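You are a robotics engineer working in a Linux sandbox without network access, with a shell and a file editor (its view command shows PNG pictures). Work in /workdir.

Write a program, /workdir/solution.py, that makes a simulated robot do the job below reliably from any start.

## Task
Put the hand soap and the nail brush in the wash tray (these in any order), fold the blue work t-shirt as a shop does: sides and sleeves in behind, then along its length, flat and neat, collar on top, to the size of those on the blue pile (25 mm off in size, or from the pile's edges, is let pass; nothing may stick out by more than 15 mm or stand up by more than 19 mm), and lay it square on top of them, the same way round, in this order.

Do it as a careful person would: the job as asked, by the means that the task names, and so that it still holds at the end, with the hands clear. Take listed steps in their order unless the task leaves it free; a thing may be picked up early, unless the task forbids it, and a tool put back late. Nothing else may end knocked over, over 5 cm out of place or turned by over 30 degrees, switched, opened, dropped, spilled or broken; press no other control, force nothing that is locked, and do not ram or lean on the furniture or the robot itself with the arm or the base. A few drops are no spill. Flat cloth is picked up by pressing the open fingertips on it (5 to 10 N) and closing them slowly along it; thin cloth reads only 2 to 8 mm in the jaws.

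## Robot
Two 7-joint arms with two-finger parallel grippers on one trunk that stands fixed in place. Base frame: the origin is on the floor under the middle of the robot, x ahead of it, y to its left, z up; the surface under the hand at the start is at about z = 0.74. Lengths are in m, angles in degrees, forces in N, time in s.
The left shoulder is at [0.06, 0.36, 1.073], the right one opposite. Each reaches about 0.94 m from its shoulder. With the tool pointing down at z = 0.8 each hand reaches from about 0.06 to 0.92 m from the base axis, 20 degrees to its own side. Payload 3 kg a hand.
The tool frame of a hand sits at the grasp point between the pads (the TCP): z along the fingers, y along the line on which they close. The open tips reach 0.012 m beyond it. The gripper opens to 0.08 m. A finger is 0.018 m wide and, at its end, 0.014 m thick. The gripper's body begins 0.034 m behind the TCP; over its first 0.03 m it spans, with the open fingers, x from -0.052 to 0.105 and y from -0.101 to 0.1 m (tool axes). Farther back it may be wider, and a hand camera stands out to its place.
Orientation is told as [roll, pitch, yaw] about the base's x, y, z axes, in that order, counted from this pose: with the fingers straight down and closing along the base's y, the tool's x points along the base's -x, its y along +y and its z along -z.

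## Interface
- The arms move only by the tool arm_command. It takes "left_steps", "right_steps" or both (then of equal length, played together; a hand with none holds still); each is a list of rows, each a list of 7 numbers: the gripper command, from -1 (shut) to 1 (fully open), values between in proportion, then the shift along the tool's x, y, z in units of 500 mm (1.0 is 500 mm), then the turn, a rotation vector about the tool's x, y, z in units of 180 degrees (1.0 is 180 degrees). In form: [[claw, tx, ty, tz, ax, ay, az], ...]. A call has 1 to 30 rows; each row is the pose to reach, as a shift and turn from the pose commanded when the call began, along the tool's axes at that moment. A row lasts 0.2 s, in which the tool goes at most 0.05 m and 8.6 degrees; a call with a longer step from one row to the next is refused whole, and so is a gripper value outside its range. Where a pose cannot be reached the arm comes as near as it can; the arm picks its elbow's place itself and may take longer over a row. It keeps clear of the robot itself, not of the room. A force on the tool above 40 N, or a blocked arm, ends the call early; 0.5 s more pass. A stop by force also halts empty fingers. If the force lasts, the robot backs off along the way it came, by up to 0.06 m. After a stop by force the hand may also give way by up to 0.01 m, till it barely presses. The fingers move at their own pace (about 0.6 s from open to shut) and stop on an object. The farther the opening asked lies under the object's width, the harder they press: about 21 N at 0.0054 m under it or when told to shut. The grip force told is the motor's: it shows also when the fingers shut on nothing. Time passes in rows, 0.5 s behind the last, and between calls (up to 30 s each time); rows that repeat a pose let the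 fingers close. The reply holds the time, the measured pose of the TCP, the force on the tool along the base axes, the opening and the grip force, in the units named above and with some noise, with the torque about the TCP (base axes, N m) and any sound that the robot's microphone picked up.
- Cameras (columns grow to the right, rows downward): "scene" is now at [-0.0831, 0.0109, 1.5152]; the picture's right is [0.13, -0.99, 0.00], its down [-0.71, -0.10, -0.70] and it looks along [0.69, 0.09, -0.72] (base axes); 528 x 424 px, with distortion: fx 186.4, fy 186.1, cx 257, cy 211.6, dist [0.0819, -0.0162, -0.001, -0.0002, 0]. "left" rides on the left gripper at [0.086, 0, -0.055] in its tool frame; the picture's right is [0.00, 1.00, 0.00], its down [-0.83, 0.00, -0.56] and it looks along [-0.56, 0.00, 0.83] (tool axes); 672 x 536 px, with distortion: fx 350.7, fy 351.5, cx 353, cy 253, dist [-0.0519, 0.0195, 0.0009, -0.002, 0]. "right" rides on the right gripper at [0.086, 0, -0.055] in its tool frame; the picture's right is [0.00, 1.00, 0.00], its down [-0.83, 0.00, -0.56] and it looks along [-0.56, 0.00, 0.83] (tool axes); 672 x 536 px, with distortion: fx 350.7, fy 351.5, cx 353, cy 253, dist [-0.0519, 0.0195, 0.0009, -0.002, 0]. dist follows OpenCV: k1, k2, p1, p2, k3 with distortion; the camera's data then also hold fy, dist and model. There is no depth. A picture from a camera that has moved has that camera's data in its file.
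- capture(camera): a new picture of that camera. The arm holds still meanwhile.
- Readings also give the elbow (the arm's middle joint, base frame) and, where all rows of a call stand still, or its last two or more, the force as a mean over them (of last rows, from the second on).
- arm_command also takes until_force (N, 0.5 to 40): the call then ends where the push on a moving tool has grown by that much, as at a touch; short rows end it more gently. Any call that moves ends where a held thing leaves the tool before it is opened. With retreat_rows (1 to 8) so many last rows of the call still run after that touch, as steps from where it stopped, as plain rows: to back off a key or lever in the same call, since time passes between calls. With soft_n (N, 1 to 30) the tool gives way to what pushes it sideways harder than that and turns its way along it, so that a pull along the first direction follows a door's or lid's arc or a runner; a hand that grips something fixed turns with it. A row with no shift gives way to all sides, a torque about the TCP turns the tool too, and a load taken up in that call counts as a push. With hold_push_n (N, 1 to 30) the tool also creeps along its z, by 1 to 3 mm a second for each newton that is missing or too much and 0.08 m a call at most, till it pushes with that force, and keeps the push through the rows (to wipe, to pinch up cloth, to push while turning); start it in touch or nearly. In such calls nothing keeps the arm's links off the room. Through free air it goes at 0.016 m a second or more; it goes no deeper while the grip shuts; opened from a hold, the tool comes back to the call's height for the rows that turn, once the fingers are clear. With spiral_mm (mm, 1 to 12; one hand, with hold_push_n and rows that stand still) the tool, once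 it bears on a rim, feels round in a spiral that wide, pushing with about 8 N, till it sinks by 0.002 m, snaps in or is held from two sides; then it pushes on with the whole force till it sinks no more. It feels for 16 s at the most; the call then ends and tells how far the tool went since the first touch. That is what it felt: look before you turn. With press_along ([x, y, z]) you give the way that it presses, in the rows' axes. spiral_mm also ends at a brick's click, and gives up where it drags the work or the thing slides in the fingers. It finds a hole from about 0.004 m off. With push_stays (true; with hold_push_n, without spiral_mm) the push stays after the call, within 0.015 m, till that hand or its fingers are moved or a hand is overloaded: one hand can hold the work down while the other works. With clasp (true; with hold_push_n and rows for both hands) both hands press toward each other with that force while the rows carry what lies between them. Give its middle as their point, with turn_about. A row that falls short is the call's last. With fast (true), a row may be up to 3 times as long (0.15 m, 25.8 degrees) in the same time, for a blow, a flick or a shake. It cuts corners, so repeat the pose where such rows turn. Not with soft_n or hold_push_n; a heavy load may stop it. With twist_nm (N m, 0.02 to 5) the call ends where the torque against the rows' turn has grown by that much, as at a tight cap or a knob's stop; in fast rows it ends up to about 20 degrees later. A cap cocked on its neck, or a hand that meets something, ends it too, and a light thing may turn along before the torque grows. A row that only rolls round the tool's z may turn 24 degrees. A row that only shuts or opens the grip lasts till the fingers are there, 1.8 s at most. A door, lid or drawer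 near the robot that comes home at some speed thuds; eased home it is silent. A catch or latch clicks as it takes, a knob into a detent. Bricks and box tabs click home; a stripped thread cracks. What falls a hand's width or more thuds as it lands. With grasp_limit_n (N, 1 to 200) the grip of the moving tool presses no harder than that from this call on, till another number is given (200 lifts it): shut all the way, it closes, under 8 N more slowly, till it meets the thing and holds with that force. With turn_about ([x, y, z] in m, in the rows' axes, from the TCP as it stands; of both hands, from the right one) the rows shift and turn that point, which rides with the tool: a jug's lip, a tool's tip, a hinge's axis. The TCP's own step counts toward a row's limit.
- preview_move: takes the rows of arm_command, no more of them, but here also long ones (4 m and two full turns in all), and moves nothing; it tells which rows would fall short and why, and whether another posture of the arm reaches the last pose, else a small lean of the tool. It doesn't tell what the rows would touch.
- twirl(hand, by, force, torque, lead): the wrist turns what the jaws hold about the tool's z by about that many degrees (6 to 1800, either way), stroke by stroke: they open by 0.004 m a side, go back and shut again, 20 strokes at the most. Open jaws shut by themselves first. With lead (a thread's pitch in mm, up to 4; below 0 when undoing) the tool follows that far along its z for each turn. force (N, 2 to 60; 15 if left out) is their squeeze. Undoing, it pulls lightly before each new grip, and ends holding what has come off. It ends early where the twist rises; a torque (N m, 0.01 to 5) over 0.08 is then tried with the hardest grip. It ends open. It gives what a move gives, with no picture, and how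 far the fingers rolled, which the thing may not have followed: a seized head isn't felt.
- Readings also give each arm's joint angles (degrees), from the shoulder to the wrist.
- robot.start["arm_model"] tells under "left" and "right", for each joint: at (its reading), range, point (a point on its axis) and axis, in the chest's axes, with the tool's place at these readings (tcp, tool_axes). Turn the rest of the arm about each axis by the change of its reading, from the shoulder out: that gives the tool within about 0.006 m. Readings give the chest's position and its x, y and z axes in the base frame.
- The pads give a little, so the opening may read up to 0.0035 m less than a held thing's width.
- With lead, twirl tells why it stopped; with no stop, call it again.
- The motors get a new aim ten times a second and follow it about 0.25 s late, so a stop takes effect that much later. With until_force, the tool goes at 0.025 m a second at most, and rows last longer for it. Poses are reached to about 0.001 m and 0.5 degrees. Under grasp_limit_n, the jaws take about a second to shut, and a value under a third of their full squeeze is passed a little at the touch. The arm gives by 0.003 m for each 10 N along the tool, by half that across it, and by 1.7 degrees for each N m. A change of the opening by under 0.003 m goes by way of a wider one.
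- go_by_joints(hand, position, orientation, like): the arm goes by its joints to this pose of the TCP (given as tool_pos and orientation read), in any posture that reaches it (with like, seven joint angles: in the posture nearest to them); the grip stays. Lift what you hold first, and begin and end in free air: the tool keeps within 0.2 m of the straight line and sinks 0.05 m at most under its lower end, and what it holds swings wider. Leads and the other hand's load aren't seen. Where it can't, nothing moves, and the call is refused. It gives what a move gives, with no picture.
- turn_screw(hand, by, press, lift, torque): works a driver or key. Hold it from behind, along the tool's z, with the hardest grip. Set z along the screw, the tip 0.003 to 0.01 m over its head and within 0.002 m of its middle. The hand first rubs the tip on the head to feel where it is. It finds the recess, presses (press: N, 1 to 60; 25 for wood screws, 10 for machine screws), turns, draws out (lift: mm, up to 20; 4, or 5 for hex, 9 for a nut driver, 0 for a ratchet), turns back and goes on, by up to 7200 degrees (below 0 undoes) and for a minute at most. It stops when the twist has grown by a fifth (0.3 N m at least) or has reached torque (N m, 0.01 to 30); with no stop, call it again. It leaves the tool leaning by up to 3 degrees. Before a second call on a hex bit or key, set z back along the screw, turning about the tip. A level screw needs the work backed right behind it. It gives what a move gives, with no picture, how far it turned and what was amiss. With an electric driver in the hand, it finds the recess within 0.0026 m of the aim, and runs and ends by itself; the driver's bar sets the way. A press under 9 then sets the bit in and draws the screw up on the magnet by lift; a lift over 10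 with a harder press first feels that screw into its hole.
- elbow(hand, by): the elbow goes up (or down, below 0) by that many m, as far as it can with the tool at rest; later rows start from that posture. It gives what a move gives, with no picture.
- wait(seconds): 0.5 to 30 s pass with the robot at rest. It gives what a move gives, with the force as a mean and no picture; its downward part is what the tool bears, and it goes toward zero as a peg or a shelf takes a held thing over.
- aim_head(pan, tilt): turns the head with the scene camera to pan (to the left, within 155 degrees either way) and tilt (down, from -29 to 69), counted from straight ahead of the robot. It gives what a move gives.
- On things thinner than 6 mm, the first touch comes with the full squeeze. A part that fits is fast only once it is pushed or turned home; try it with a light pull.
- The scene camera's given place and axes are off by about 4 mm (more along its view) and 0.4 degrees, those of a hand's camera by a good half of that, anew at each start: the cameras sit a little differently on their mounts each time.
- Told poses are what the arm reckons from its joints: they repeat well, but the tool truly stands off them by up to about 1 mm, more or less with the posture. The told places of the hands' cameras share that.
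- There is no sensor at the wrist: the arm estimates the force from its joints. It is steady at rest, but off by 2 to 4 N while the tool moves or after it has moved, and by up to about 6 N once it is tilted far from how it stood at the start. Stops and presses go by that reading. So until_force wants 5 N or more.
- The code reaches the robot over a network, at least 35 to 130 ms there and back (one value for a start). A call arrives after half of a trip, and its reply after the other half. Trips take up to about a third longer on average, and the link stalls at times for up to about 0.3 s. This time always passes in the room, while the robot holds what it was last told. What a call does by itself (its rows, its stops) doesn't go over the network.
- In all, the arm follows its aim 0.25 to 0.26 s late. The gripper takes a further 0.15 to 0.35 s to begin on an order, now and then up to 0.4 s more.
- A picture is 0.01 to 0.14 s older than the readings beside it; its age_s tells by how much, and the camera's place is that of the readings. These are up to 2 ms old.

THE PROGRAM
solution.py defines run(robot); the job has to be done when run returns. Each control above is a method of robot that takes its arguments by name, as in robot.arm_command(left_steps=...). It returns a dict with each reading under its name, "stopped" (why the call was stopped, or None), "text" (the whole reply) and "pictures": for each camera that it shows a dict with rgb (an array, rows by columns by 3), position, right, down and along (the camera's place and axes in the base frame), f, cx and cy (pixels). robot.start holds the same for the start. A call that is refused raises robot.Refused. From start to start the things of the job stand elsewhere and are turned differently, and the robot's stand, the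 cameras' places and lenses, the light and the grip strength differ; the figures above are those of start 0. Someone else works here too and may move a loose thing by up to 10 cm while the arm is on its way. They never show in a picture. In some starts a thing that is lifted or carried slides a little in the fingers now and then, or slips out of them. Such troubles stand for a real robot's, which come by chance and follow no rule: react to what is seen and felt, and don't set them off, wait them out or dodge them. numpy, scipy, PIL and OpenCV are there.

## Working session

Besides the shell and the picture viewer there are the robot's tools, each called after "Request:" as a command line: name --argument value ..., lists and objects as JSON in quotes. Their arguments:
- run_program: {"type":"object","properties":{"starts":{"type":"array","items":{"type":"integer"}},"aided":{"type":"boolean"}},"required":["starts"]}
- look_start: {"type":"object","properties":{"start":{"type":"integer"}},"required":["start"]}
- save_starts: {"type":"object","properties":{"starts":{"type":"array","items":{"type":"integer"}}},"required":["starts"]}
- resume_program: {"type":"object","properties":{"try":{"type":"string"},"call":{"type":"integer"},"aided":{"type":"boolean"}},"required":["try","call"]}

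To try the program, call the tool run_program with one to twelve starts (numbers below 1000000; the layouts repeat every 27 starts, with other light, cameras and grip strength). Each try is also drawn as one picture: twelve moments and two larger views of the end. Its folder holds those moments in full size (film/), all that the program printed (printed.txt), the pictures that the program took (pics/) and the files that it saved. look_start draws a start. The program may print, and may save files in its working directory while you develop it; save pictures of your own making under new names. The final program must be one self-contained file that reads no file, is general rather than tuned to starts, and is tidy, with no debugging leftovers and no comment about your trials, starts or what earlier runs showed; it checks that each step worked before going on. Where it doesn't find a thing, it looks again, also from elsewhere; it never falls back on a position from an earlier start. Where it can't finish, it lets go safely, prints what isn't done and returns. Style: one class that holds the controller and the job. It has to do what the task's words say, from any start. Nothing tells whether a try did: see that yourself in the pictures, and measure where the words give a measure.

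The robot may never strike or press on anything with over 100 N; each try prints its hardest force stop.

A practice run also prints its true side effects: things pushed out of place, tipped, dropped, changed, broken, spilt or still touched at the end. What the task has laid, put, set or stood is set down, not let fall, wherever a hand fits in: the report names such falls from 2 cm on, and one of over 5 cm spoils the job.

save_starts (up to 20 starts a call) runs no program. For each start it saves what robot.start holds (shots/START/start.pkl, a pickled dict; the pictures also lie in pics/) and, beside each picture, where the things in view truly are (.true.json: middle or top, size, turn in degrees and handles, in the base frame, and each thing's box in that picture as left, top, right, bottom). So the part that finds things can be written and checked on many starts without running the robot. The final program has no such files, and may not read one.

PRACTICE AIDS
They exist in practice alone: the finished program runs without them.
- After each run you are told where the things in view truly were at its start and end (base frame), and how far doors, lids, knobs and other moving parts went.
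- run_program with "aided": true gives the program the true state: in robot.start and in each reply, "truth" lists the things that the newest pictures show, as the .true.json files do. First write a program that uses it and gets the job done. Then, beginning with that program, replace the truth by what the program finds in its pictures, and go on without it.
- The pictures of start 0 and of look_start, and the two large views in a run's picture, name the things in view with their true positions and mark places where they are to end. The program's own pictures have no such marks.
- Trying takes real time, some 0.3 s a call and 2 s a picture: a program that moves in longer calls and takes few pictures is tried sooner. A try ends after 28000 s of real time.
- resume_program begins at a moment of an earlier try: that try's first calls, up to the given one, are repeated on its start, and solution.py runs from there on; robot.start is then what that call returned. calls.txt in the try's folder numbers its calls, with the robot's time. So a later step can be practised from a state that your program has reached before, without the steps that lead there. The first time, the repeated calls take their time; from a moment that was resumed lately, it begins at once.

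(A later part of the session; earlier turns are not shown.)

Request:
run_program --starts '[0,1,2,3,4,5,6,7]' --aided true

```text
start 0: the program ran to its end; ended at 190 s after 106 calls; force stops 0; side effects: shop pile was pushed out of place; picture: runs/036_start0/film.png
truly, at the start (base frame, m): hand soap middle [0.604, -0.107, 0.752], turned -89.0 degrees; wash tray top [0.695, 0.33, 0.744], turned -90.0 degrees; nail brush middle [0.621, -0.206, 0.753], turned -115.0 degrees; blue work t-shirt middle [0.768, -0.025, 0.764], its own corners (two of the hem, then the upper outer ends) [[0.737, 0.151, 0.75], [0.764, 0.064, 0.741], [0.823, 0.102, 0.741], [0.798, 0.022, 0.784]], the middle of its top edge [0.762, 0.011, 0.776], 22% lying open; wash tray middle [0.695, 0.33, 0.751], turned -90.0 degrees; folded blue t-shirt middle [0.803, -0.542, 0.769], turned -97.0 degrees; folded blue t-shirt middle [0.807, -0.555, 0.749], turned -99.0 degrees
truly, at the end (base frame, m): hand soap middle [0.726, 0.332, 0.756], turned -90.0 degrees; wash tray top [0.695, 0.33, 0.744], turned -90.0 degrees; nail brush middle [0.659, 0.33, 0.757], turned -90.0 degrees; blue work t-shirt middle [0.83, -0.212, 0.761], its own corners (two of the hem, then the upper outer ends) [[0.781, -0.034, 0.745], [0.802, -0.103, 0.741], [0.878, -0.061, 0.741], [0.881, -0.19, 0.776]], the middle of its top edge [0.832, -0.182, 0.785], 25% lying open; folded blue t-shirt middle [0.664, -0.515, 0.769], turned -105.0 degrees; folded blue t-shirt middle [0.668, -0.514, 0.749], turned -107.0 degrees
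((14, 10), 0.1, 0, 0) d13>13>12 -90:18 the pile is not to be seen
((14, 10), 0.05, 0, 0) the pile is not to be seen
((14, 10), 0.1, 0.003, -0.001) the pile is not to be seen
kin ok (62, 45) [-112.7, 73.6, 84.7, 132.4, -39.3, 56.7, -134.8]

start 1: the program ran to its end; ended at 440 s after 210 calls; force stops 0; side effects: none; picture: runs/036_start1/film.png
truly, at the start (base frame, m): hand soap middle [0.606, -0.103, 0.752], turned -61.0 degrees; wash tray top [0.695, 0.33, 0.744], turned -90.0 degrees; nail brush middle [0.589, -0.272, 0.753], turned -77.0 degrees; blue work t-shirt middle [0.768, -0.025, 0.764], its own corners (two of the hem, then the upper outer ends) [[0.737, 0.151, 0.75], [0.764, 0.064, 0.741], [0.823, 0.102, 0.741], [0.798, 0.022, 0.784]], the middle of its top edge [0.762, 0.011, 0.776], 22% lying open; wash tray middle [0.695, 0.33, 0.751], turned -90.0 degrees; folded blue t-shirt middle [0.821, -0.409, 0.769], turned -90.0 degrees; folded blue t-shirt middle [0.827, -0.418, 0.749], turned -93.0 degrees
truly, at the end (base frame, m): hand soap middle [0.72, 0.326, 0.756], turned -89.0 degrees; wash tray top [0.695, 0.33, 0.744], turned -90.0 degrees; nail brush middle [0.657, 0.329, 0.757], turned -90.0 degrees; blue work t-shirt middle [0.786, -0.048, 0.762], its own corners (two of the hem, then the upper outer ends) [[0.726, 0.12, 0.748], [0.76, 0.044, 0.741], [0.825, 0.086, 0.741], [0.819, -0.004, 0.781]], the middle of its top edge [0.777, -0.014, 0.776], 23% lying open; folded blue t-shirt middle [0.816, -0.389, 0.769], turned -86.0 degrees; folded blue t-shirt middle [0.824, -0.388, 0.749], turned -89.0 degrees
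1 10.5 d20>21>20 0:20 -90:3 pair None None at [ 0.649 -0.416 20.626] off [-5. -3.  1.]
2 8 d19>20>19 0:20 pair None None at [ 0.644 -0.422 20.844] off [-5. 20.  4.]
3 13.5 d20>21>21 0:21 pair None None at [ 0.64  -0.426 22.23 ] off [-4. 23.  5.]
kin ok (60, 60) [-68.1, 13.2, 38.7, 132.6, 41.9, 54.9, -192.5]

start 2: the program ran to its end; ended at 438 s after 202 calls; force stops 3, the hardest at 40 N; side effects: shop pile was pushed out of place; picture: runs/036_start2/film.png
truly, at the start (base frame, m): hand soap middle [0.591, -0.099, 0.752], turned -73.0 degrees; wash tray top [0.695, 0.33, 0.744], turned -90.0 degrees; nail brush middle [0.585, -0.294, 0.753], turned -99.0 degrees; blue work t-shirt middle [0.768, -0.025, 0.764], its own corners (two of the hem, then the upper outer ends) [[0.737, 0.15, 0.75], [0.764, 0.064, 0.741], [0.823, 0.102, 0.741], [0.798, 0.021, 0.784]], the middle of its top edge [0.762, 0.011, 0.776], 22% lying open; wash tray middle [0.695, 0.33, 0.751], turned -90.0 degrees
truly, at the end (base frame, m): hand soap middle [0.724, 0.33, 0.756], turned -90.0 degrees; wash tray top [0.695, 0.33, 0.744], turned -90.0 degrees; nail brush middle [0.663, 0.332, 0.757], turned -90.0 degrees; blue work t-shirt middle [0.772, -0.059, 0.761], its own corners (two of the hem, then the upper outer ends) [[0.724, 0.107, 0.75], [0.754, 0.033, 0.741], [0.826, 0.087, 0.741], [0.806, -0.021, 0.78]], the middle of its top edge [0.763, -0.022, 0.776], 23% lying open; folded blue t-shirt middle [0.84, -0.389, 0.769], turned -93.0 degrees; folded blue t-shirt middle [0.849, -0.396, 0.749], turned -95.0 degrees
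((14, 10), 0.1, 0.003, -0.001) d20>20>15 d4>5>3 0:17! the pile does not slide back
3 13.5 d21>21>21 0:12! -90:8 0:0! 0:10 pair None None at [ 0.644 -0.412 21.322] off [-0. 17.  4.]
((14, 10), 0.1, 0, 0) d20>20>19 0:22 a hand does not get where it should (out of reach)
kin ok (62, 45) [-107.9, 41.5, 78.5, 135.6, 1.6, 42.9, -162.1]

start 3: the program ran to its end; ended at 486 s after 235 calls; force stops 7, the hardest at 40 N; side effects: none; picture: runs/036_start3/film.png
truly, at the start (base frame, m): hand soap middle [0.617, -0.145, 0.752], turned -98.0 degrees; wash tray top [0.695, 0.33, 0.744], turned -90.0 degrees; nail brush middle [0.69, -0.271, 0.753], turned -102.0 degrees; blue work t-shirt middle [0.768, -0.025, 0.764], its own corners (two of the hem, then the upper outer ends) [[0.737, 0.15, 0.75], [0.764, 0.064, 0.741], [0.823, 0.102, 0.741], [0.798, 0.021, 0.784]], the middle of its top edge [0.762, 0.011, 0.776], 22% lying open; wash tray middle [0.695, 0.33, 0.751], turned -90.0 degrees
truly, at the end (base frame, m): hand soap middle [0.724, 0.327, 0.756], turned -90.0 degrees; wash tray top [0.695, 0.33, 0.744], turned -90.0 degrees; nail brush middle [0.656, 0.328, 0.757], turned -90.0 degrees; blue work t-shirt middle [0.766, -0.025, 0.763], its own corners (two of the hem, then the upper outer ends) [[0.738, 0.148, 0.751], [0.764, 0.064, 0.741], [0.823, 0.102, 0.741], [0.806, 0.013, 0.784]], the middle of its top edge [0.764, 0.011, 0.778], 23% lying open; folded blue t-shirt middle [0.832, -0.535, 0.769], turned -94.0 degrees; folded blue t-shirt middle [0.836, -0.544, 0.749], turned -97.0 degrees
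((14, 10), 0.05, 0.003, -0.001) d17>17>16 the pile does not slide back
((14, 10), 0.1, 0, 0) d9>1>0 d9>2>1 d7>0>0 d7>0>0 the pile does not slide back
1 8 d8>4>2 d5>1>0 d5>0>0 d5>5>4 -90:13 0:21 -90:5 pair None None at [ 0.635 -0.424 31.84 ] off [9. 3. 8.]
kin ok (60, 60) [-109.1, 50.8, 80.2, 134.2, -12.1, 46.9, -154.4]

start 4: the program ran to its end; ended at 484 s after 239 calls; force stops 6, the hardest at 40 N; side effects: none; picture: runs/036_start4/film.png
truly, at the start (base frame, m): hand soap middle [0.667, -0.247, 0.752], turned -103.0 degrees; wash tray top [0.695, 0.33, 0.744], turned -90.0 degrees; nail brush middle [0.585, -0.322, 0.753], turned -85.0 degrees; blue work t-shirt middle [0.768, -0.025, 0.764], its own corners (two of the hem, then the upper outer ends) [[0.737, 0.15, 0.75], [0.764, 0.064, 0.741], [0.823, 0.102, 0.741], [0.798, 0.021, 0.784]], the middle of its top edge [0.762, 0.011, 0.776], 22% lying open; wash tray middle [0.695, 0.33, 0.751], turned -90.0 degrees
truly, at the end (base frame, m): hand soap middle [0.722, 0.326, 0.756], turned -90.0 degrees; wash tray top [0.695, 0.33, 0.744], turned -90.0 degrees; nail brush middle [0.66, 0.33, 0.757], turned -90.0 degrees; blue work t-shirt middle [0.765, -0.025, 0.763], its own corners (two of the hem, then the upper outer ends) [[0.738, 0.15, 0.75], [0.764, 0.064, 0.741], [0.823, 0.102, 0.741], [0.803, 0.011, 0.784]], the middle of its top edge [0.763, 0.011, 0.777], 22% lying open; folded blue t-shirt middle [0.8, -0.541, 0.769], turned -90.0 degrees; folded blue t-shirt middle [0.809, -0.545, 0.749], turned -92.0 degrees
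((14, 10), 0.1, 0, 0) d12>12>11 the pile does not slide back
((14, 10), 0.05, 0, 0) d7>4>2 d5>2>1 d4>0>0 d4>2>1 the pile does not slide back
2 13.5 d3>0>0 d3>3>3 -90:1! -90:18 0:13 -90:3 pair None None at [ 0.63  -0.423 33.427] off [ 1. -1.  4.]
kin ok (62, 45) [-61.1, 12.6, 31.9, 131.7, 42.8, 56.2, -192.8]

start 5: the program ran to its end; ended at 472 s after 225 calls; force stops 2, the hardest at 40 N; side effects: shop pile was pushed out of place; picture: runs/036_start5/film.png
truly, at the start (base frame, m): hand soap middle [0.675, -0.236, 0.752], turned -81.0 degrees; wash tray top [0.695, 0.33, 0.744], turned -90.0 degrees; nail brush middle [0.591, -0.269, 0.753], turned -115.0 degrees; blue work t-shirt middle [0.768, -0.025, 0.764], its own corners (two of the hem, then the upper outer ends) [[0.737, 0.15, 0.75], [0.764, 0.064, 0.741], [0.823, 0.102, 0.741], [0.798, 0.021, 0.784]], the middle of its top edge [0.762, 0.011, 0.776], 22% lying open; wash tray middle [0.695, 0.33, 0.751], turned -90.0 degrees
truly, at the end (base frame, m): hand soap middle [0.722, 0.33, 0.756], turned -90.0 degrees; wash tray top [0.695, 0.33, 0.744], turned -90.0 degrees; nail brush middle [0.659, 0.331, 0.757], turned -90.0 degrees; blue work t-shirt middle [0.797, -0.139, 0.761], its own corners (two of the hem, then the upper outer ends) [[0.738, 0.031, 0.751], [0.764, -0.037, 0.741], [0.841, 0.016, 0.741], [0.836, -0.101, 0.78]], the middle of its top edge [0.793, -0.105, 0.78], 25% lying open; folded blue t-shirt middle [0.662, -0.481, 0.769], turned -92.0 degrees; folded blue t-shirt middle [0.669, -0.487, 0.749], turned -94.0 degrees
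((14, 10), 0.05, 0, 0) d16>16>14 the pile does not slide back
2 13.5 d10>10>10 -90:10 0:20 -90:0! -90:5 pair None None at [ 0.633 -0.425 28.724] off [6. 4. 8.]
((14, 10), 0.05, 0.003, -0.001) d14>0>0 d14>15>14 -90:12 the pile is not to be seen
kin ok (60, 60) [-76.6, 14.5, 47.2, 133.0, 40.0, 52.9, -189.4]

start 6: the program ran to its end; ended at 286 s after 142 calls; force stops 0; side effects: none; picture: runs/036_start6/film.png
truly, at the start (base frame, m): hand soap middle [0.608, -0.086, 0.752], turned -81.0 degrees; wash tray top [0.695, 0.33, 0.744], turned -90.0 degrees; nail brush middle [0.61, -0.217, 0.753], turned -84.0 degrees; blue work t-shirt middle [0.768, -0.025, 0.764], its own corners (two of the hem, then the upper outer ends) [[0.737, 0.15, 0.75], [0.764, 0.064, 0.741], [0.823, 0.102, 0.741], [0.798, 0.021, 0.784]], the middle of its top edge [0.762, 0.011, 0.776], 22% lying open; wash tray middle [0.695, 0.33, 0.751], turned -90.0 degrees; folded blue t-shirt middle [0.85, -0.462, 0.769], turned -94.0 degrees
truly, at the end (base frame, m): hand soap middle [0.725, 0.326, 0.756], turned -90.0 degrees; wash tray top [0.695, 0.33, 0.744], turned -90.0 degrees; nail brush middle [0.659, 0.33, 0.757], turned -90.0 degrees; blue work t-shirt middle [0.826, -0.212, 0.759], its own corners (two of the hem, then the upper outer ends) [[0.75, -0.06, 0.75], [0.78, -0.128, 0.741], [0.838, -0.056, 0.741], [0.886, -0.19, 0.775]], the middle of its top edge [0.82, -0.183, 0.777], 24% lying open; folded blue t-shirt middle [0.857, -0.498, 0.769], turned -91.0 degrees; folded blue t-shirt middle [0.868, -0.498, 0.749], turned -93.0 degrees
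2 13.5 d20>20>19 0:22 -90:9 pair None None at [ 0.655 -0.412 18.561] off [12. -3.  6.]
((14, 10), 0.05, 0.003, -0.001) d20>20>19 0:24 -90:1 -90:11 the pile is not to be seen
((14, 10), 0.1, 0, 0) the pile is not to be seen
kin ok (62, 45) [-62.6, 12.3, 33.6, 132.1, 41.9, 56.6, -193.5]

start 7: the program ran to its end; ended at 418 s after 205 calls; force stops 2, the hardest at 40 N; side effects: none; picture: runs/036_start7/film.png
truly, at the start (base frame, m): hand soap middle [0.593, -0.199, 0.752], turned -76.0 degrees; wash tray top [0.695, 0.33, 0.744], turned -90.0 degrees; nail brush middle [0.585, -0.336, 0.753], turned -104.0 degrees; blue work t-shirt middle [0.768, -0.025, 0.764], its own corners (two of the hem, then the upper outer ends) [[0.737, 0.15, 0.75], [0.764, 0.064, 0.741], [0.823, 0.102, 0.741], [0.798, 0.021, 0.784]], the middle of its top edge [0.762, 0.011, 0.776], 22% lying open; wash tray middle [0.695, 0.33, 0.751], turned -90.0 degrees; folded blue t-shirt middle [0.831, -0.421, 0.769], turned -96.0 degrees
truly, at the end (base frame, m): hand soap middle [0.722, 0.324, 0.756], turned -90.0 degrees; wash tray top [0.695, 0.33, 0.744], turned -90.0 degrees; nail brush middle [0.655, 0.339, 0.757], turned -90.0 degrees; blue work t-shirt middle [0.773, -0.071, 0.76], its own corners (two of the hem, then the upper outer ends) [[0.74, 0.107, 0.751], [0.76, 0.032, 0.741], [0.832, 0.068, 0.741], [0.822, -0.051, 0.779]], the middle of its top edge [0.774, -0.036, 0.778], 24% lying open; folded blue t-shirt middle [0.832, -0.423, 0.769], turned -90.0 degrees; folded blue t-shirt middle [0.838, -0.426, 0.749], turned -93.0 degrees
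3 10.5 d22>23>22 0:22 -90:3 pair None None at [ 0.651 -0.415 18.525] off [ 1. -0.  6.]
((14, 10), 0.1, 0, 0) d20>21>19 0:13! 0:11 a hand does not get where it should (out of reach)
((14, 10), 0.05, 0, 0) d28>28>30 d6>1>0 d5>6>5 90:9 0:19 -90:2 the pile is not to be seen
kin ok (60, 60) [-51.9, 14.6, 22.4, 132.0, 45.8, 54.6, -196.5]
```

```bash
cd /workdir; wc -l src/*.py; cat src/a_head.py
```

```text
  383 src/a_head.py
  186 src/b_tray.py
  154 src/c_spread.py
  125 src/d_fold.py
    4 src/z_run.py
  852 total
"""Put the soap and the nail brush in the wash tray, fold the work t-shirt and lay it on the pile.

A hand's pose is the vector [x, y, z, yaw, lean toward +x, lean toward +y] (m, degrees).
A thing on the table is the vector [x, y, heading of its long side, length, width].
"""
import cv2
import numpy as np
from scipy import ndimage
from scipy.spatial.transform import Rotation

HANDS = ("left", "right")
SHOULDER = {"left": np.array([0.06, 0.36, 1.073]), "right": np.array([0.06, -0.36, 1.073])}
FINGERS_DOWN = np.diag([-1.0, 1.0, -1.0])
PLAIN_POSTURE = [0, 0, 0, 115, 0, 60, 0]
WIDE = 0.08                     # the gripper's full opening
TIP = 0.012                     # the fingertips reach this far beyond the TCP
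FINGER = 0.018                  # a finger's width
ONE_PLY = 0.0012                # jaws that read less hold nothing
TABLE = 0.74
CLOTH = TABLE + 0.004           # top of a shirt that lies flat
PRESSED = TABLE + 0.0022        # fingertips aimed at this height press on it with 5 to 7 N

# The top view: a grid on a level plane, rows along x and columns along y.
CELL = 0.002
GRID = np.stack(np.meshgrid(np.arange(0.3, 1.3, CELL), np.arange(-0.95, 0.95, CELL), indexing="ij"), -1)

# Colour, rough length and width, and the heights between which the outline is seen.
THINGS = {
    "hand soap": ("green", 0.075, 0.046, 0.744, 0.762),
    "nail brush": ("wood", 0.084, 0.032, 0.758, 0.765),
    "wash tray": ("yellow", 0.16, 0.14, 0.755, 0.762),
    "pile": ("blue", 0.35, 0.278, 0.762, 0.775),
    "pile with the shirt": ("blue", 0.36, 0.29, 0.762, 0.8),
}
PILE_TOP = 0.779
PILE_AHEAD, PILE_BEHIND = 0.177, 0.166          # from the middle of its outline to the collar's peaks and to the fold
WORK_PLACE = (0.627, -0.341, 31.5)              # the pile is brought here, where the left hand gets over its collar
DRAG_PRESS, PILE_GIVE = 13.5, 1 / 2300          # the press that draws the pile along, and how far it sinks for each newton
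TURN_RADIUS = 0.17              # of the pile's friction on the table

# The shirt's cut, and how it is folded.
HALF_HEM = 0.223
HALF_COLLAR = 0.073             # from the middle line to a peak of the collar
PEAK_FROM_PRINT = (0.168, 0.02)                 # up the shirt and toward its middle, from the end of the name on the chest
PRINT_FROM_CORNER = (0.47, 0.162)               # the same, from the corner of the hem to that end
TAUT, STRETCH = 1.8, 1 / 230    # the pull that keeps a held line straight, and how far it gives for each newton
FOLDED_WIDTH = 0.27
FOLDED_LENGTH = 0.362           # of cloth from the collar's peaks to the cross fold
RIDGE = WIDE / 2                # a pinch gathers a ridge this high
CROSS_LEAN = {"left": 12, "right": 24}          # the wrists lean apart on the cross fold
# The hands' way onto the pile: how far ahead of its near edge, how high over it, and how far the left and the right one pitch.
LAY = ((0.345, 0.37, (62, 45)), (0.335, 0.33, (60, 45)), (0.18, 0.195, (45, 40)), (0.065, 0.075, (40, 37)), (0.013, 0.03, (38, 36)))
HEM_INSET, SHOULDER_INSET = 0.016, 0.024
HALF_SPAN = 0.07                # held this far from the middle line, a side that is folded under hangs in balance and stays shut
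SLEEVE_ON_HEAP = (0.0, -0.043)
SLEEVE_HEIGHT = 0.054
SLEEVE_YAW = 37
HEM_ON_HEAP = (0.165, -0.015)


def vec(*values):
    return np.array(values, float)


def unit(heading):
    return vec(np.cos(np.radians(heading)), np.sin(np.radians(heading)))


def heading_of(direction):
    return np.degrees(np.arctan2(direction[1], direction[0]))


def nearest_turn(angle, to, period=360):
    return to + (angle - to + period / 2) % period - period / 2


def pose(xy, z, yaw=0, lean=(0, 0)):
    return vec(xy[0], xy[1], z, yaw, lean[0], lean[1])


def shifted(hand_pose, xy=(0, 0), z=0):
    return hand_pose + pose(xy, z)


def tilt(lean):
    return Rotation.from_rotvec(np.radians([lean[1], -lean[0], 0]))


def axes_of(hand_pose):
    turn = tilt(hand_pose[4:]) * Rotation.from_euler("z", hand_pose[3], degrees=True)
    return turn.as_matrix() @ FINGERS_DOWN


def angles_of(turn, near_yaw):
    """The yaw and the two leans that make up a turn."""
    along = turn.apply([0, 0, -1])
    lean = unit(heading_of(along)) * np.degrees(np.arccos(np.clip(-along[2], -1, 1)))
    return vec(nearest_turn(heading_of((tilt(lean).inv() * turn).apply([1, 0, 0])), near_yaw), *lean)


def turn_between(axes, other):
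    return Rotation.from_matrix(axes.T @ other).as_rotvec()


def spare_reach(hand, hand_pose):
    """How much farther the arm could stretch at this pose."""
    along = axes_of(hand_pose)[:, 2]
    arm = SHOULDER[hand] - (hand_pose[:3] - 0.207 * along)
    rise = arm @ along
    return 0.7194 - np.hypot(rise, np.sqrt(arm @ arm - rise * rise) - 0.088)


def reaching(hand, xy, z, yaw, level_tips=False, lean=(0, 0)):
    """The pose with the least added lean that reaches a point; with level_tips both fingertips stay at one height."""
    outward = heading_of(np.array(xy) - SHOULDER[hand][:2])
    way = unit(nearest_turn(yaw, outward, 180) if level_tips else outward)
    options = [pose(xy, z, yaw, lean + way * more) for more in range(0, 110, 2)]
    return max(options, key=lambda option: min(spare_reach(hand, option), 0.01))


def tips_at(hand, xy, z, yaw, lean=0):
    """The pose that puts both fingertips at a height, leaning along the yaw by at least so much."""
    place = reaching(hand, xy, z + TIP, yaw, level_tips=True, lean=lean * unit(yaw))
    slant = np.radians(np.hypot(*place[4:]))
    return shifted(place, z=TIP * (np.cos(slant) - 1) + FINGER / 2 * np.sin(slant))


def project(picture, points):
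    """The pixels at which a picture shows these points."""
    rays = points - picture["position"]
    depth = np.maximum(rays @ np.array(picture["along"]), 1e-3)
    x, y = rays @ np.array(picture["right"]) / depth, rays @ np.array(picture["down"]) / depth
    k1, k2, p1, p2, k3 = picture["dist"]
    r2 = np.minimum(x * x + y * y, 4)
    gain = 1 + r2 * (k1 + r2 * (k2 + r2 * k3))
    column = picture["f"] * (x * gain + 2 * p1 * x * y + p2 * (r2 + 2 * x * x)) + picture["cx"]
    row = picture["fy"] * (y * gain + 2 * p2 * x * y + p1 * (r2 + 2 * y * y)) + picture["cy"]
    return column.astype(np.float32), row.astype(np.float32)


def top_view(picture, layer, z):
    """A layer of the picture, cast on the level plane at height z."""
    column, row = project(picture, np.dstack([GRID, np.full(GRID.shape[:2], z)]))
    return cv2.remap(layer.astype(np.float32), column, row, cv2.INTER_LINEAR)


def disc(radius):
    side = 2 * int(round(radius / CELL)) + 1
    return cv2.getStructuringElement(cv2.MORPH_ELLIPSE, (side, side))


def grown(mask, radius):
    change = cv2.dilate if radius > 0 else cv2.erode
    return change(mask.astype(np.uint8), disc(abs(radius))) > 0


def patches(mask, least_area):
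    """The connected parts of a top view's mask, the largest first."""
    labels, _ = ndimage.label(mask)
    areas = np.bincount(labels.ravel())[1:] * CELL ** 2
    return [labels == index + 1 for index in np.argsort(-areas) if areas[index] >= least_area]


def box_around(points):
    centre, size, angle = cv2.minAreaRect((points * 1000).astype(np.float32))
    heading = nearest_turn(angle if size[0] >= size[1] else angle + 90, 0, 180)
    return vec(centre[0] / 1000, centre[1] / 1000, heading, max(size) / 1000 + CELL / 2, min(size) / 1000 + CELL / 2)


def box_along_edges(points, heading):
    """The box around points that is turned as their straight sides and near edge are."""
    local, slopes = in_frame(points, vec(0, 0, heading)), []
    for axis, side in ((1, 1), (1, -1), (0, -1)):
        stations, reach = profile(local, axis, side)
        inner = slice(len(stations) // 8, -len(stations) // 5)
        slopes.append(fit_line(stations[inner], reach[inner])[0] * (1 if axis else -1))
    frame = vec(0, 0, heading + np.degrees(np.mean(slopes)))
    low, high = np.percentile(in_frame(points, frame), (0.1, 99.9), axis=0)
    return vec(*from_frame(frame, *(low + high) / 2), frame[2], *(high - low + CELL))


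def in_frame(points, frame):
    """Points as [along, to the left of] a frame [x, y, heading]."""
    return (points - frame[:2]) @ np.stack([unit(frame[2]), unit(frame[2] + 90)], 1)


def from_frame(frame, along, left):
    return frame[:2] + along * unit(frame[2]) + left * unit(frame[2] + 90)


def covered_by(box, margin=0.0):
    return (np.abs(in_frame(GRID, box)) <= box[3:5] / 2 + margin).all(-1)


def profile(points, axis, side):
    """The outline of points on one side (+1 or -1) of an axis: stations across it, and the reach at each."""
    across = np.round(points[:, 1 - axis] / (2 * CELL)).astype(int)
    stations = np.unique(across)
    return stations * 2 * CELL, side * np.array(ndimage.maximum(side * points[:, axis], across - stations[0] + 1, stations - stations[0] + 1))


def fit_line(stations, values):
    """Slope and offset of the line that most of the values follow."""
    first, second = np.triu_indices(len(stations), max(1, len(stations) // 4))
    slope = np.median((values[second] - values[first]) / (stations[second] - stations[first]))
    return slope, np.median(values - slope * stations)


class Job:
    def __init__(self, robot):
        self.robot = robot
        self.state = robot.start
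        self.aim = {hand: self.measured(hand, 0) for hand in HANDS}
        self.gap = {hand: WIDE for hand in HANDS}
        self.table_colour = {}
        self.pile_name = "pile"
        self.shirt_place = np.zeros(GRID.shape[:2], bool)

    # ---- moving ----

    def measured(self, hand, near_yaw):
        turn = Rotation.from_euler("xyz", self.state[hand + "_orientation"], degrees=True)
        return vec(*self.state[hand + "_tool_pos"], *angles_of(turn, near_yaw))

    def opening(self, hand):
        return self.state[hand + "_opening"]

    def play(self, rows, **options):
        """Play a list of (pose, opening) for each hand. Tells whether it ran to its end."""
        count = len(next(iter(rows.values())))
        for first in range(0, count, 30):
            steps = {}
            for hand in rows:
                origin, axes = self.aim[hand][:3], axes_of(self.aim[hand])
                part = rows[hand][first:first + 30]
                steps[hand + "_steps"] = [
                    vec(2 * gap / WIDE - 1, *((goal[:3] - origin) @ axes / 0.5), *(turn_between(axes, axes_of(goal)) / np.pi)).tolist()
                    for goal, gap in part]
            self.state = self.robot.arm_command(**steps, **options)
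            for hand in rows:
                goal, self.gap[hand] = rows[hand][first:first + 30][-1]
                actual = self.measured(hand, self.aim[hand][3] if self.state["stopped"] else goal[3])
                strayed = np.linalg.norm(actual[:3] - goal[:3]) > 0.015 or np.abs(actual[3:] - goal[3:]).max() > 4
                self.aim[hand] = actual if strayed or self.state["stopped"] or "out of reach" in self.state["text"] else goal
            if self.state["stopped"]:
                return False
        return True

    def move(self, paths, speed=0.23, rest=0, gaps=None, **options):
        """Lead each hand through its poses, both in step, easing in and out."""
        count = max(map(len, paths.values()))
        keys = {hand: np.array([self.aim[hand], *path, *path[-1:] * (count - len(path))]) for hand, path in paths.items()}
        legs = np.full(count, 1e-3)
        for key in keys.values():
            change = np.diff(key, axis=0)
            turn = np.hypot(change[:, 3], np.linalg.norm(change[:, 4:], axis=1)) + np.abs(change[:, 3]) * key[1:, 4:].any(1) * 0.3
            legs = np.max([legs, np.linalg.norm(change[:, :3], axis=1) / speed, turn / 38], 0)
        times = np.append(0, np.cumsum(legs))
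        ramp = min(0.6, times[-1])
        middles = 0.2 * (np.arange(np.ceil((times[-1] + ramp) / 0.2)) + 0.5)
        pace = np.minimum(1, np.minimum(middles, middles[::-1]) / ramp)
        moments = np.append(np.cumsum(pace) / pace.sum(), np.ones(rest)) * times[-1]
        return self.play({hand: [(vec(*(np.interp(moment, times, values) for values in key.T)), (gaps or self.gap).get(hand, self.gap[hand]))
                                 for moment in moments] for hand, key in keys.items()}, **options)

    def travel(self, paths, **options):
        """A move of empty hands on which nothing should be met. An arm that gets stuck is unwound and sent again."""
        for _ in range(2):
            self.move(paths, **options)
            stuck = [hand for hand, path in paths.items() if np.linalg.norm(self.aim[hand][:3] - path[-1][:3]) > 0.03]
            if not stuck:
                return
            if min(self.gap.values()) == 0:
                break
            for hand in stuck:
                self.move({hand: [shifted(self.aim[hand], z=max(TABLE + 0.25 - self.aim[hand][2], 0.01))]})
                self.unwind(hand, pose((0.55, 1.2 * SHOULDER[hand][1]), 1.1))
            paths = {hand: [pose(path[0], max(path[0][2], TABLE + 0.2), path[0][3], path[0][4:]), *path] if hand in stuck else path[-1:]
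                     for hand, path in paths.items()}
        raise RuntimeError(f"a hand does not get where it should ({self.state['stopped'] or 'out of reach'})")

    def unwind(self, hand, goal):
        """Take an arm by its joints to a pose in free air, in its plain posture."""
        turn = Rotation.from_matrix(axes_of(goal) @ FINGERS_DOWN).as_euler("xyz", degrees=True)
        self.state = self.robot.go_by_joints(hand=hand, position=goal[:3].tolist(), orientation=turn.tolist(), like=PLAIN_POSTURE)
        self.aim[hand] = self.measured(hand, goal[3])

    def straighten(self, hands):
        """Unwind the arms whose upper arm has twisted round; the hands stay where they are."""
        for hand in hands:
            if abs(self.state[hand + "_joint angles"][2]) > 35:
                self.unwind(hand, self.aim[hand])

    def raise_hands(self, places):
        """Take the hands, open, high over these places, from where their cameras overlook the table."""
        self.travel({hand: [shifted(self.aim[hand], z=0.08 * (self.aim[hand][2] < TABLE + 0.1)), pose(xy, 1.25)] for hand, xy in places.items()},
                    gaps=dict.fromkeys(places, WIDE))
        self.straighten(places)

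    def grip(self, gaps, rows=3, **options):
        return self.play({hand: [(self.aim[hand], gap)] * rows for hand, gap in gaps.items()}, **options)

    def pinch(self, spots, gap=WIDE):
        """Press the open fingertips on flat cloth and shut them along it."""
        self.travel({hand: [shifted(spot, z=0.05), shifted(spot, z=0.016)] for hand, spot in spots.items()}, gaps=dict.fromkeys(spots, gap))
        self.move({hand: [spot] for hand, spot in spots.items()}, speed=0.06)
        self.grip(dict.fromkeys(spots, 0), rows=1)

    # ---- seeing ----

    def look(self, hand):
        """A picture from a hand's camera, with a mask for each colour of the job."""
        picture = dict(self.robot.capture(camera=hand)["pictures"][hand])
        return self.sort_colours(hand, picture)

    def sort_colours(self, hand, picture):
        colour = np.log(cv2.GaussianBlur(picture["rgb"].astype(np.float32), (0, 0), 1) + 4)
        clear = np.zeros(colour.shape[:2], bool)
        clear[2:342, 2:-2] = True          # the fingers fill the rows below
        if hand not in self.table_colour:
            samples = colour[clear]
            self.table_colour[hand] = np.median(samples[samples[:, 0] > np.percentile(samples[:, 0], 70)], 0)
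        red, green, blue = np.moveaxis(colour - self.table_colour[hand], -1, 0)
        lit = clear & (green > -2)
        picture["masks"] = {
            "clear": clear,
            "blue": clear & (blue - red > 0.36) & (blue - green > 0.15),
            "green": lit & (green - red > 0.2) & (green - blue > 0.05),
            "wood": lit & (green - red < -0.1) & (blue - red < -0.24) & (green - blue < 0.48),
            "yellow": lit & (green - blue > 0.55),
            "table": clear & (green > -0.45) & (np.abs(blue - red) < 0.15),
        }
        return picture

    @staticmethod
    def seen(picture, colour, *heights):
        """Where a colour lies in the top view; with several heights, the ground plan of a thing that spans them."""
        return np.all([top_view(picture, picture["masks"][colour], z) > 0.5 for z in heights], 0)

    def spot(self, picture, name):
        """Where a picture shows the whole of a thing, or None."""
        colour, length, width, low, high = THINGS[name]
        mask = ndimage.binary_fill_holes(grown(grown(self.seen(picture, colour, low, high), 0.002), -0.002))
        mask = grown(grown(mask & ~self.shirt_place, -width / 8), width / 8)
        hidden = grown(~self.seen(picture, "clear", low, high), 0.002)
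        for patch in patches(mask, 0.55 * length * width):
            box = box_around(GRID[patch])
            filled = patch.sum() * CELL ** 2 / (box[3] * box[4])
            if filled > 0.8 and np.abs(box[3:] / (length, width) - 1).max() < 0.25 and (patch & hidden).sum() * CELL < width / 8:
                return box_along_edges(GRID[patch], box[2]) if colour == "blue" else box
        return None

    def survey(self, views):
        """Raise the hands over these places across the table and take a picture with each."""
        self.raise_hands({hand: (0.55, y) for hand, y in views.items()})
        return [self.look(hand) for hand in views]

    def find(self, name, pictures=()):
        """Find a thing in the pictures at hand, else look for it from other places."""
        for views in (None, {"left": 0.25, "right": -0.4}, {"left": 0.55, "right": -0.1}, {"left": 0.0, "right": -0.6}):
            for picture in self.survey(views) if views else pictures:
                box = self.spot(picture, name)
                if box is not None:
                    return box
        raise RuntimeError(f"the {name} is not to be seen")

    def shirt_in(self, picture, *heights):
        """The shirt's outline in the top view: the largest blue patch on the table beside the pile."""
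        mask = ndimage.binary_fill_holes(self.seen(picture, "blue", *heights))
        mask &= ~covered_by(self.pile, 0.02) & (GRID[..., 1] < self.table_end)
        found = patches(grown(grown(mask, -0.004), 0.004), 0.02)
        return found[0] if found else None

    def take_stock(self):
        pictures = self.survey({"left": 0.25, "right": -0.4})
        table = patches(grown(grown(self.seen(pictures[0], "table", TABLE), -0.01), 0.01), 0.05)
        if not table:
            raise RuntimeError("the table is not to be seen")
        self.table_front = np.percentile(profile(GRID[table[0]], 0, -1)[1], 30) - 0.002
        self.table_end = np.percentile(profile(GRID[table[0]], 1, 1)[1], 70)
        self.tray = self.tray_home = self.find("wash tray", pictures)
        self.pile = self.pile_home = self.find("pile", pictures[::-1])
        return pictures
```

```bash
cd /workdir; cat src/b_tray.py
```

```text
    # ---- the soap and the nail brush ----

    def aside(self, hand):
        """The way that takes the other hand out of this one's way."""
        other = HANDS[hand == "left"]
        return {other: [pose((0.5, SHOULDER[other][1] * 1.45), 1.08, self.aim[other][3])]}

    def lies_in_tray(self, item):
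        corners = np.array([from_frame(item, a * item[3] / 2, b * item[4] / 2) for a in (-1, 1) for b in (-1, 1)])
        return (np.abs(in_frame(corners, self.tray)) < self.tray[3:] / 2 - 0.001).all()

    def pick(self, hand, name, item, off_centre):
        """Look at the item from close by and grip it across its width. Tells whether it is held."""
        for _ in range(3):
            yaw = nearest_turn(item[2], -90 if hand == "left" else 90, 180)
            self.travel({hand: [pose(item, TABLE + 0.13, yaw)], **self.aside(hand)}, gaps={hand: WIDE})
            before, item = item, self.spot(self.look(hand), name)
            if item is None:
                return False
            if np.linalg.norm(item[:2] - before[:2]) < 0.03:
                break
        width = max(item[4], THINGS[name][2])
        grasp = pose(from_frame(item, off_centre, 0), TABLE + 0.018, nearest_turn(item[2], yaw, 180))
        if spare_reach(hand, grasp) < 0:
            return False
        self.travel({hand: [shifted(grasp, z=0.06), shifted(grasp, z=0.03)]}, gaps={hand: min(width + 0.018, WIDE)})
        self.move({hand: [grasp]}, until_force=8)
        if self.aim[hand][2] > grasp[2] + 0.007:
            return False
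        self.grip({hand: 0}, rows=6)
        if abs(self.opening(hand) - width) > 0.009:
            self.grip({hand: min(width + 0.018, WIDE)})
            return False
        return True

    def carry(self, hand, way, floor):
        """Carry the held item just over the things on the table and set it down. Tells whether it got there."""
        width, start = self.opening(hand), self.aim[hand]
        lifted = start[2] + 0.04
        path = [shifted(start, z=0.04)] + [pose(xy, lifted, yaw) for xy, yaw in way]
        down = shifted(path[-1], z=floor - TABLE - 0.04)
        if not self.move({hand: path + [shifted(down, z=0.02)]}, speed=0.18) or self.opening(hand) < width - 0.01:
            if self.opening(hand) < 0.01:
                return False
            down = pose(self.aim[hand], start[2], self.aim[hand][3])
        self.move({hand: [shifted(down, z=-0.006)]}, until_force=6)
        if self.aim[hand][2] > down[2] + 0.01 and floor > TABLE and self.opening(hand) > 0.01:
            self.move({hand: [pose(self.aim[hand], lifted, self.aim[hand][3]), pose(*way[-2][:1], lifted, way[-2][1])]}, speed=0.15)
            self.move({hand: [pose(self.aim[hand], start[2] - 0.006, self.aim[hand][3])]}, until_force=6)
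        self.grip({hand: min(width + 0.014, WIDE)}, rows=4)
        return True

    def handover_place(self, picture):
        """The freest place near the table's front that both hands reach."""
        taken = ~self.seen(picture, "clear", TABLE) | (GRID[..., 0] < self.table_front)
        for colour in ("blue", "green", "wood", "yellow"):
            taken |= grown(grown(self.seen(picture, colour, TABLE + 0.015), -0.004), 0.004)
        room = ndimage.distance_transform_edt(~taken)
        for hand in HANDS:
            room[np.linalg.norm(GRID - SHOULDER[hand][:2], axis=-1) > 0.76] = 0
        return GRID[np.unravel_index(room.argmax(), room.shape)]

    def stow(self, name, item, slot):
        """Put an item in the tray, slot from its middle; the right hand passes on what the left cannot reach."""
        for attempt in range(8):
            if self.lies_in_tray(item):
                return
            hand = "left" if spare_reach("left", pose(item, TABLE + 0.018)) > 0.012 else "right"
            if hand == "right":
                place = self.handover_place(self.survey({"right": -0.15, "left": 0.45})[0])
                way, floor = [(place, 90)], TABLE
            else:
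                lane, yaw = self.table_front + 0.055, self.tray[2] - 90
                way = [((lane, item[1]), yaw), ((lane, self.tray[1] - 0.15), yaw), (from_frame(self.tray, slot, 0), yaw)]
                floor = TABLE + 0.004
            arrived = self.pick(hand, name, item, (0, 0, 0.012, -0.012)[attempt % 4]) and self.carry(hand, way, floor)
            here = self.aim[hand]
            self.travel({hand: [shifted(here, z=0.08), pose(here, TABLE + 0.26, here[3])]})
            picture = self.look(hand)
            item = self.find(name, [picture])
            if hand == "left" and arrived:
                self.tray = self.tray_home = self.find("wash tray", [picture])
        if not self.lies_in_tray(item):
            raise RuntimeError(f"the {name} could not be put in the tray")

    def fill_tray(self, pictures):
        slots = {"hand soap": 0.029, "nail brush": -0.036}
        items = {name: self.find(name, pictures) for name in slots}
        for name in sorted(slots, key=lambda name: -items[name][1]):
            self.stow(name, items[name], slots[name])

    # ---- sliding the tray and the pile ----

    @staticmethod
    def stroke(hand, box, goal, side, lean, share):
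        """The poses that push a box toward its goal, at side degrees from its heading; off centre, so that it turns too."""
        frame = vec(*box[:2], box[2] + side)
        (depth, width), goal_depth = (box[3:5], goal[3]) if side == 0 else (box[4:2:-1], goal[4])
        length = (goal[:2] - box[:2]) @ unit(goal[2] + side)
        most = share * np.degrees(length * max(width / 2 - 0.055, 0) / TURN_RADIUS ** 2)
        turn = np.clip(goal[2] - box[2], -most, most)
        off_centre = -np.radians(turn) / length * TURN_RADIUS ** 2
        length /= np.cos(np.radians(goal[2] - box[2] - turn / 2))
        yaw = frame[2] if hand == "right" else nearest_turn(frame[2], -45, 180)
        path = []
        for part in (0, 0, 0.3, 0.7, 1):
            now = vec(*frame[:2] + part * length * unit(frame[2] + part * turn / 2), frame[2] + part * turn)
            behind = (goal_depth / 2 if path else depth / 2 + 0.02) + FINGER / 2 + lean * 0.0002
            path.append(pose(from_frame(now, -behind, off_centre), TABLE + 0.0155, yaw + part * turn, lean * unit(now[2])))
        return path

    def shove(self, hand, box, goal, side, lean=0):
        """Push a box along the table with two open fingertips, low on its side. Tells about where it got to."""
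        strokes = [self.stroke(hand, box, goal, side, lean, share) for share in (1, 0.6, 0.3, 0)]
        start, *path = max(strokes, key=lambda path: min(0, *(spare_reach(hand, place) for place in path)))
        self.travel({hand: [shifted(start, z=0.12), shifted(start, z=0.03)], **self.aside(hand)}, gaps={hand: WIDE})
        if self.move({hand: [start]}, until_force=8):
            self.move({hand: path}, speed=0.1)
        end = self.aim[hand]
        clear = shifted(end, -0.015 * unit(box[2] + side), 0.004)
        self.travel({hand: [clear, shifted(clear, z=0.08)]})
        return box[:2] + end[:2] - path[0][:2]

    def slide_tray(self, y):
        """Push the tray along the table's front, till its middle is at y."""
        goal = vec(self.tray_home[0], y, *self.tray_home[2:])
        for _ in range(3):
            if abs(y - self.tray[1]) < 0.012:
                return
            self.shove("left", self.tray, goal, 90 * np.sign(y - self.tray[1]))
            self.travel({"left": [pose((self.tray[0] - 0.06, y), TABLE + 0.26, -45)]})
            self.tray = self.find("wash tray", [self.look("left")])
        if abs(y - self.tray[1]) > 0.025:
            raise RuntimeError("the wash tray does not slide")

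    def look_over(self, xy):
        self.raise_hands({"right": (np.clip(xy[0] - 0.2, 0.42, 0.58), xy[1])})
        return self.look("right")

    def view_pile(self, xy):
        self.pile = self.find(self.pile_name, [self.look_over(xy)])

    def drag_pile(self, xy):
        """Draw the pile toward xy by pressing on its top. Tells about where it got to."""
        way, yaw = xy - self.pile[:2], self.pile[2]
        press = tips_at("right", from_frame(self.pile, -0.02, 0), PILE_TOP - 0.007, yaw, lean=12)
        self.travel({"right": [shifted(press, z=0.09), shifted(press, z=0.015)], **self.aside("right")}, gaps={"right": WIDE})
        idle = self.state["right_force"][2]
        if self.move({"right": [press]}, speed=0.02):
            missing = DRAG_PRESS - (self.state["right_force"][2] - idle)
            press = shifted(press, z=-np.clip(missing * PILE_GIVE, -0.002, 0.005))
            self.move({"right": [press, shifted(press, way * (1 + 0.003 / np.linalg.norm(way)))]}, speed=0.05)
        self.travel({"right": [shifted(self.aim["right"], z=0.07)]})
        return self.pile[:2] + self.aim["right"][:2] - press[:2]

    def fetch_pile(self):
        """Bring the pile to where both hands reach over it: draw it near, then push it in from the side, turning it."""
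        self.view_pile(self.pile)
        self.pile_home = self.pile
        goal = vec(*WORK_PLACE, *self.pile[3:])
        for _ in range(4):
            turn = max(goal[2] - self.pile[2], 5)
            run_up = goal[:2] - np.radians(turn) * TURN_RADIUS ** 2 / 0.115 * unit(goal[2] + 90 - turn / 2)
            if np.linalg.norm(run_up - self.pile[:2]) < 0.03:
                break
            self.view_pile(self.drag_pile(run_up))
        for _ in range(3):
            self.view_pile(self.shove("right", self.pile, goal, 90))
            if min(spare_reach(hand, place) for key in self.way_onto_pile() for hand, place in key.items()) > 0.003:
                return
            goal[:2] = self.pile[:2] + max(0.02, -in_frame(self.pile[:2], goal)[1]) * unit(goal[2] + 90)
        raise RuntimeError("the pile does not slide")

    def return_pile(self):
        """Push the pile back to its place, with the fingers leaning clear of the shirt on it."""
        home = self.pile_home
        for count in range(7):
            ahead, left = -in_frame(self.pile[:2], home)
            slack = 0.012 if count < 3 else 0.022
            if abs(left) < slack and ahead < slack:
                return
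            side = 90 * np.sign(left) if abs(left) >= max(slack, ahead / 4) else 0
            self.view_pile(self.shove("right", self.pile, home, side, lean=14 if side else 10))
        if np.linalg.norm(self.pile[:2] - home[:2]) > 0.035:
            raise RuntimeError("the pile does not slide back")
```

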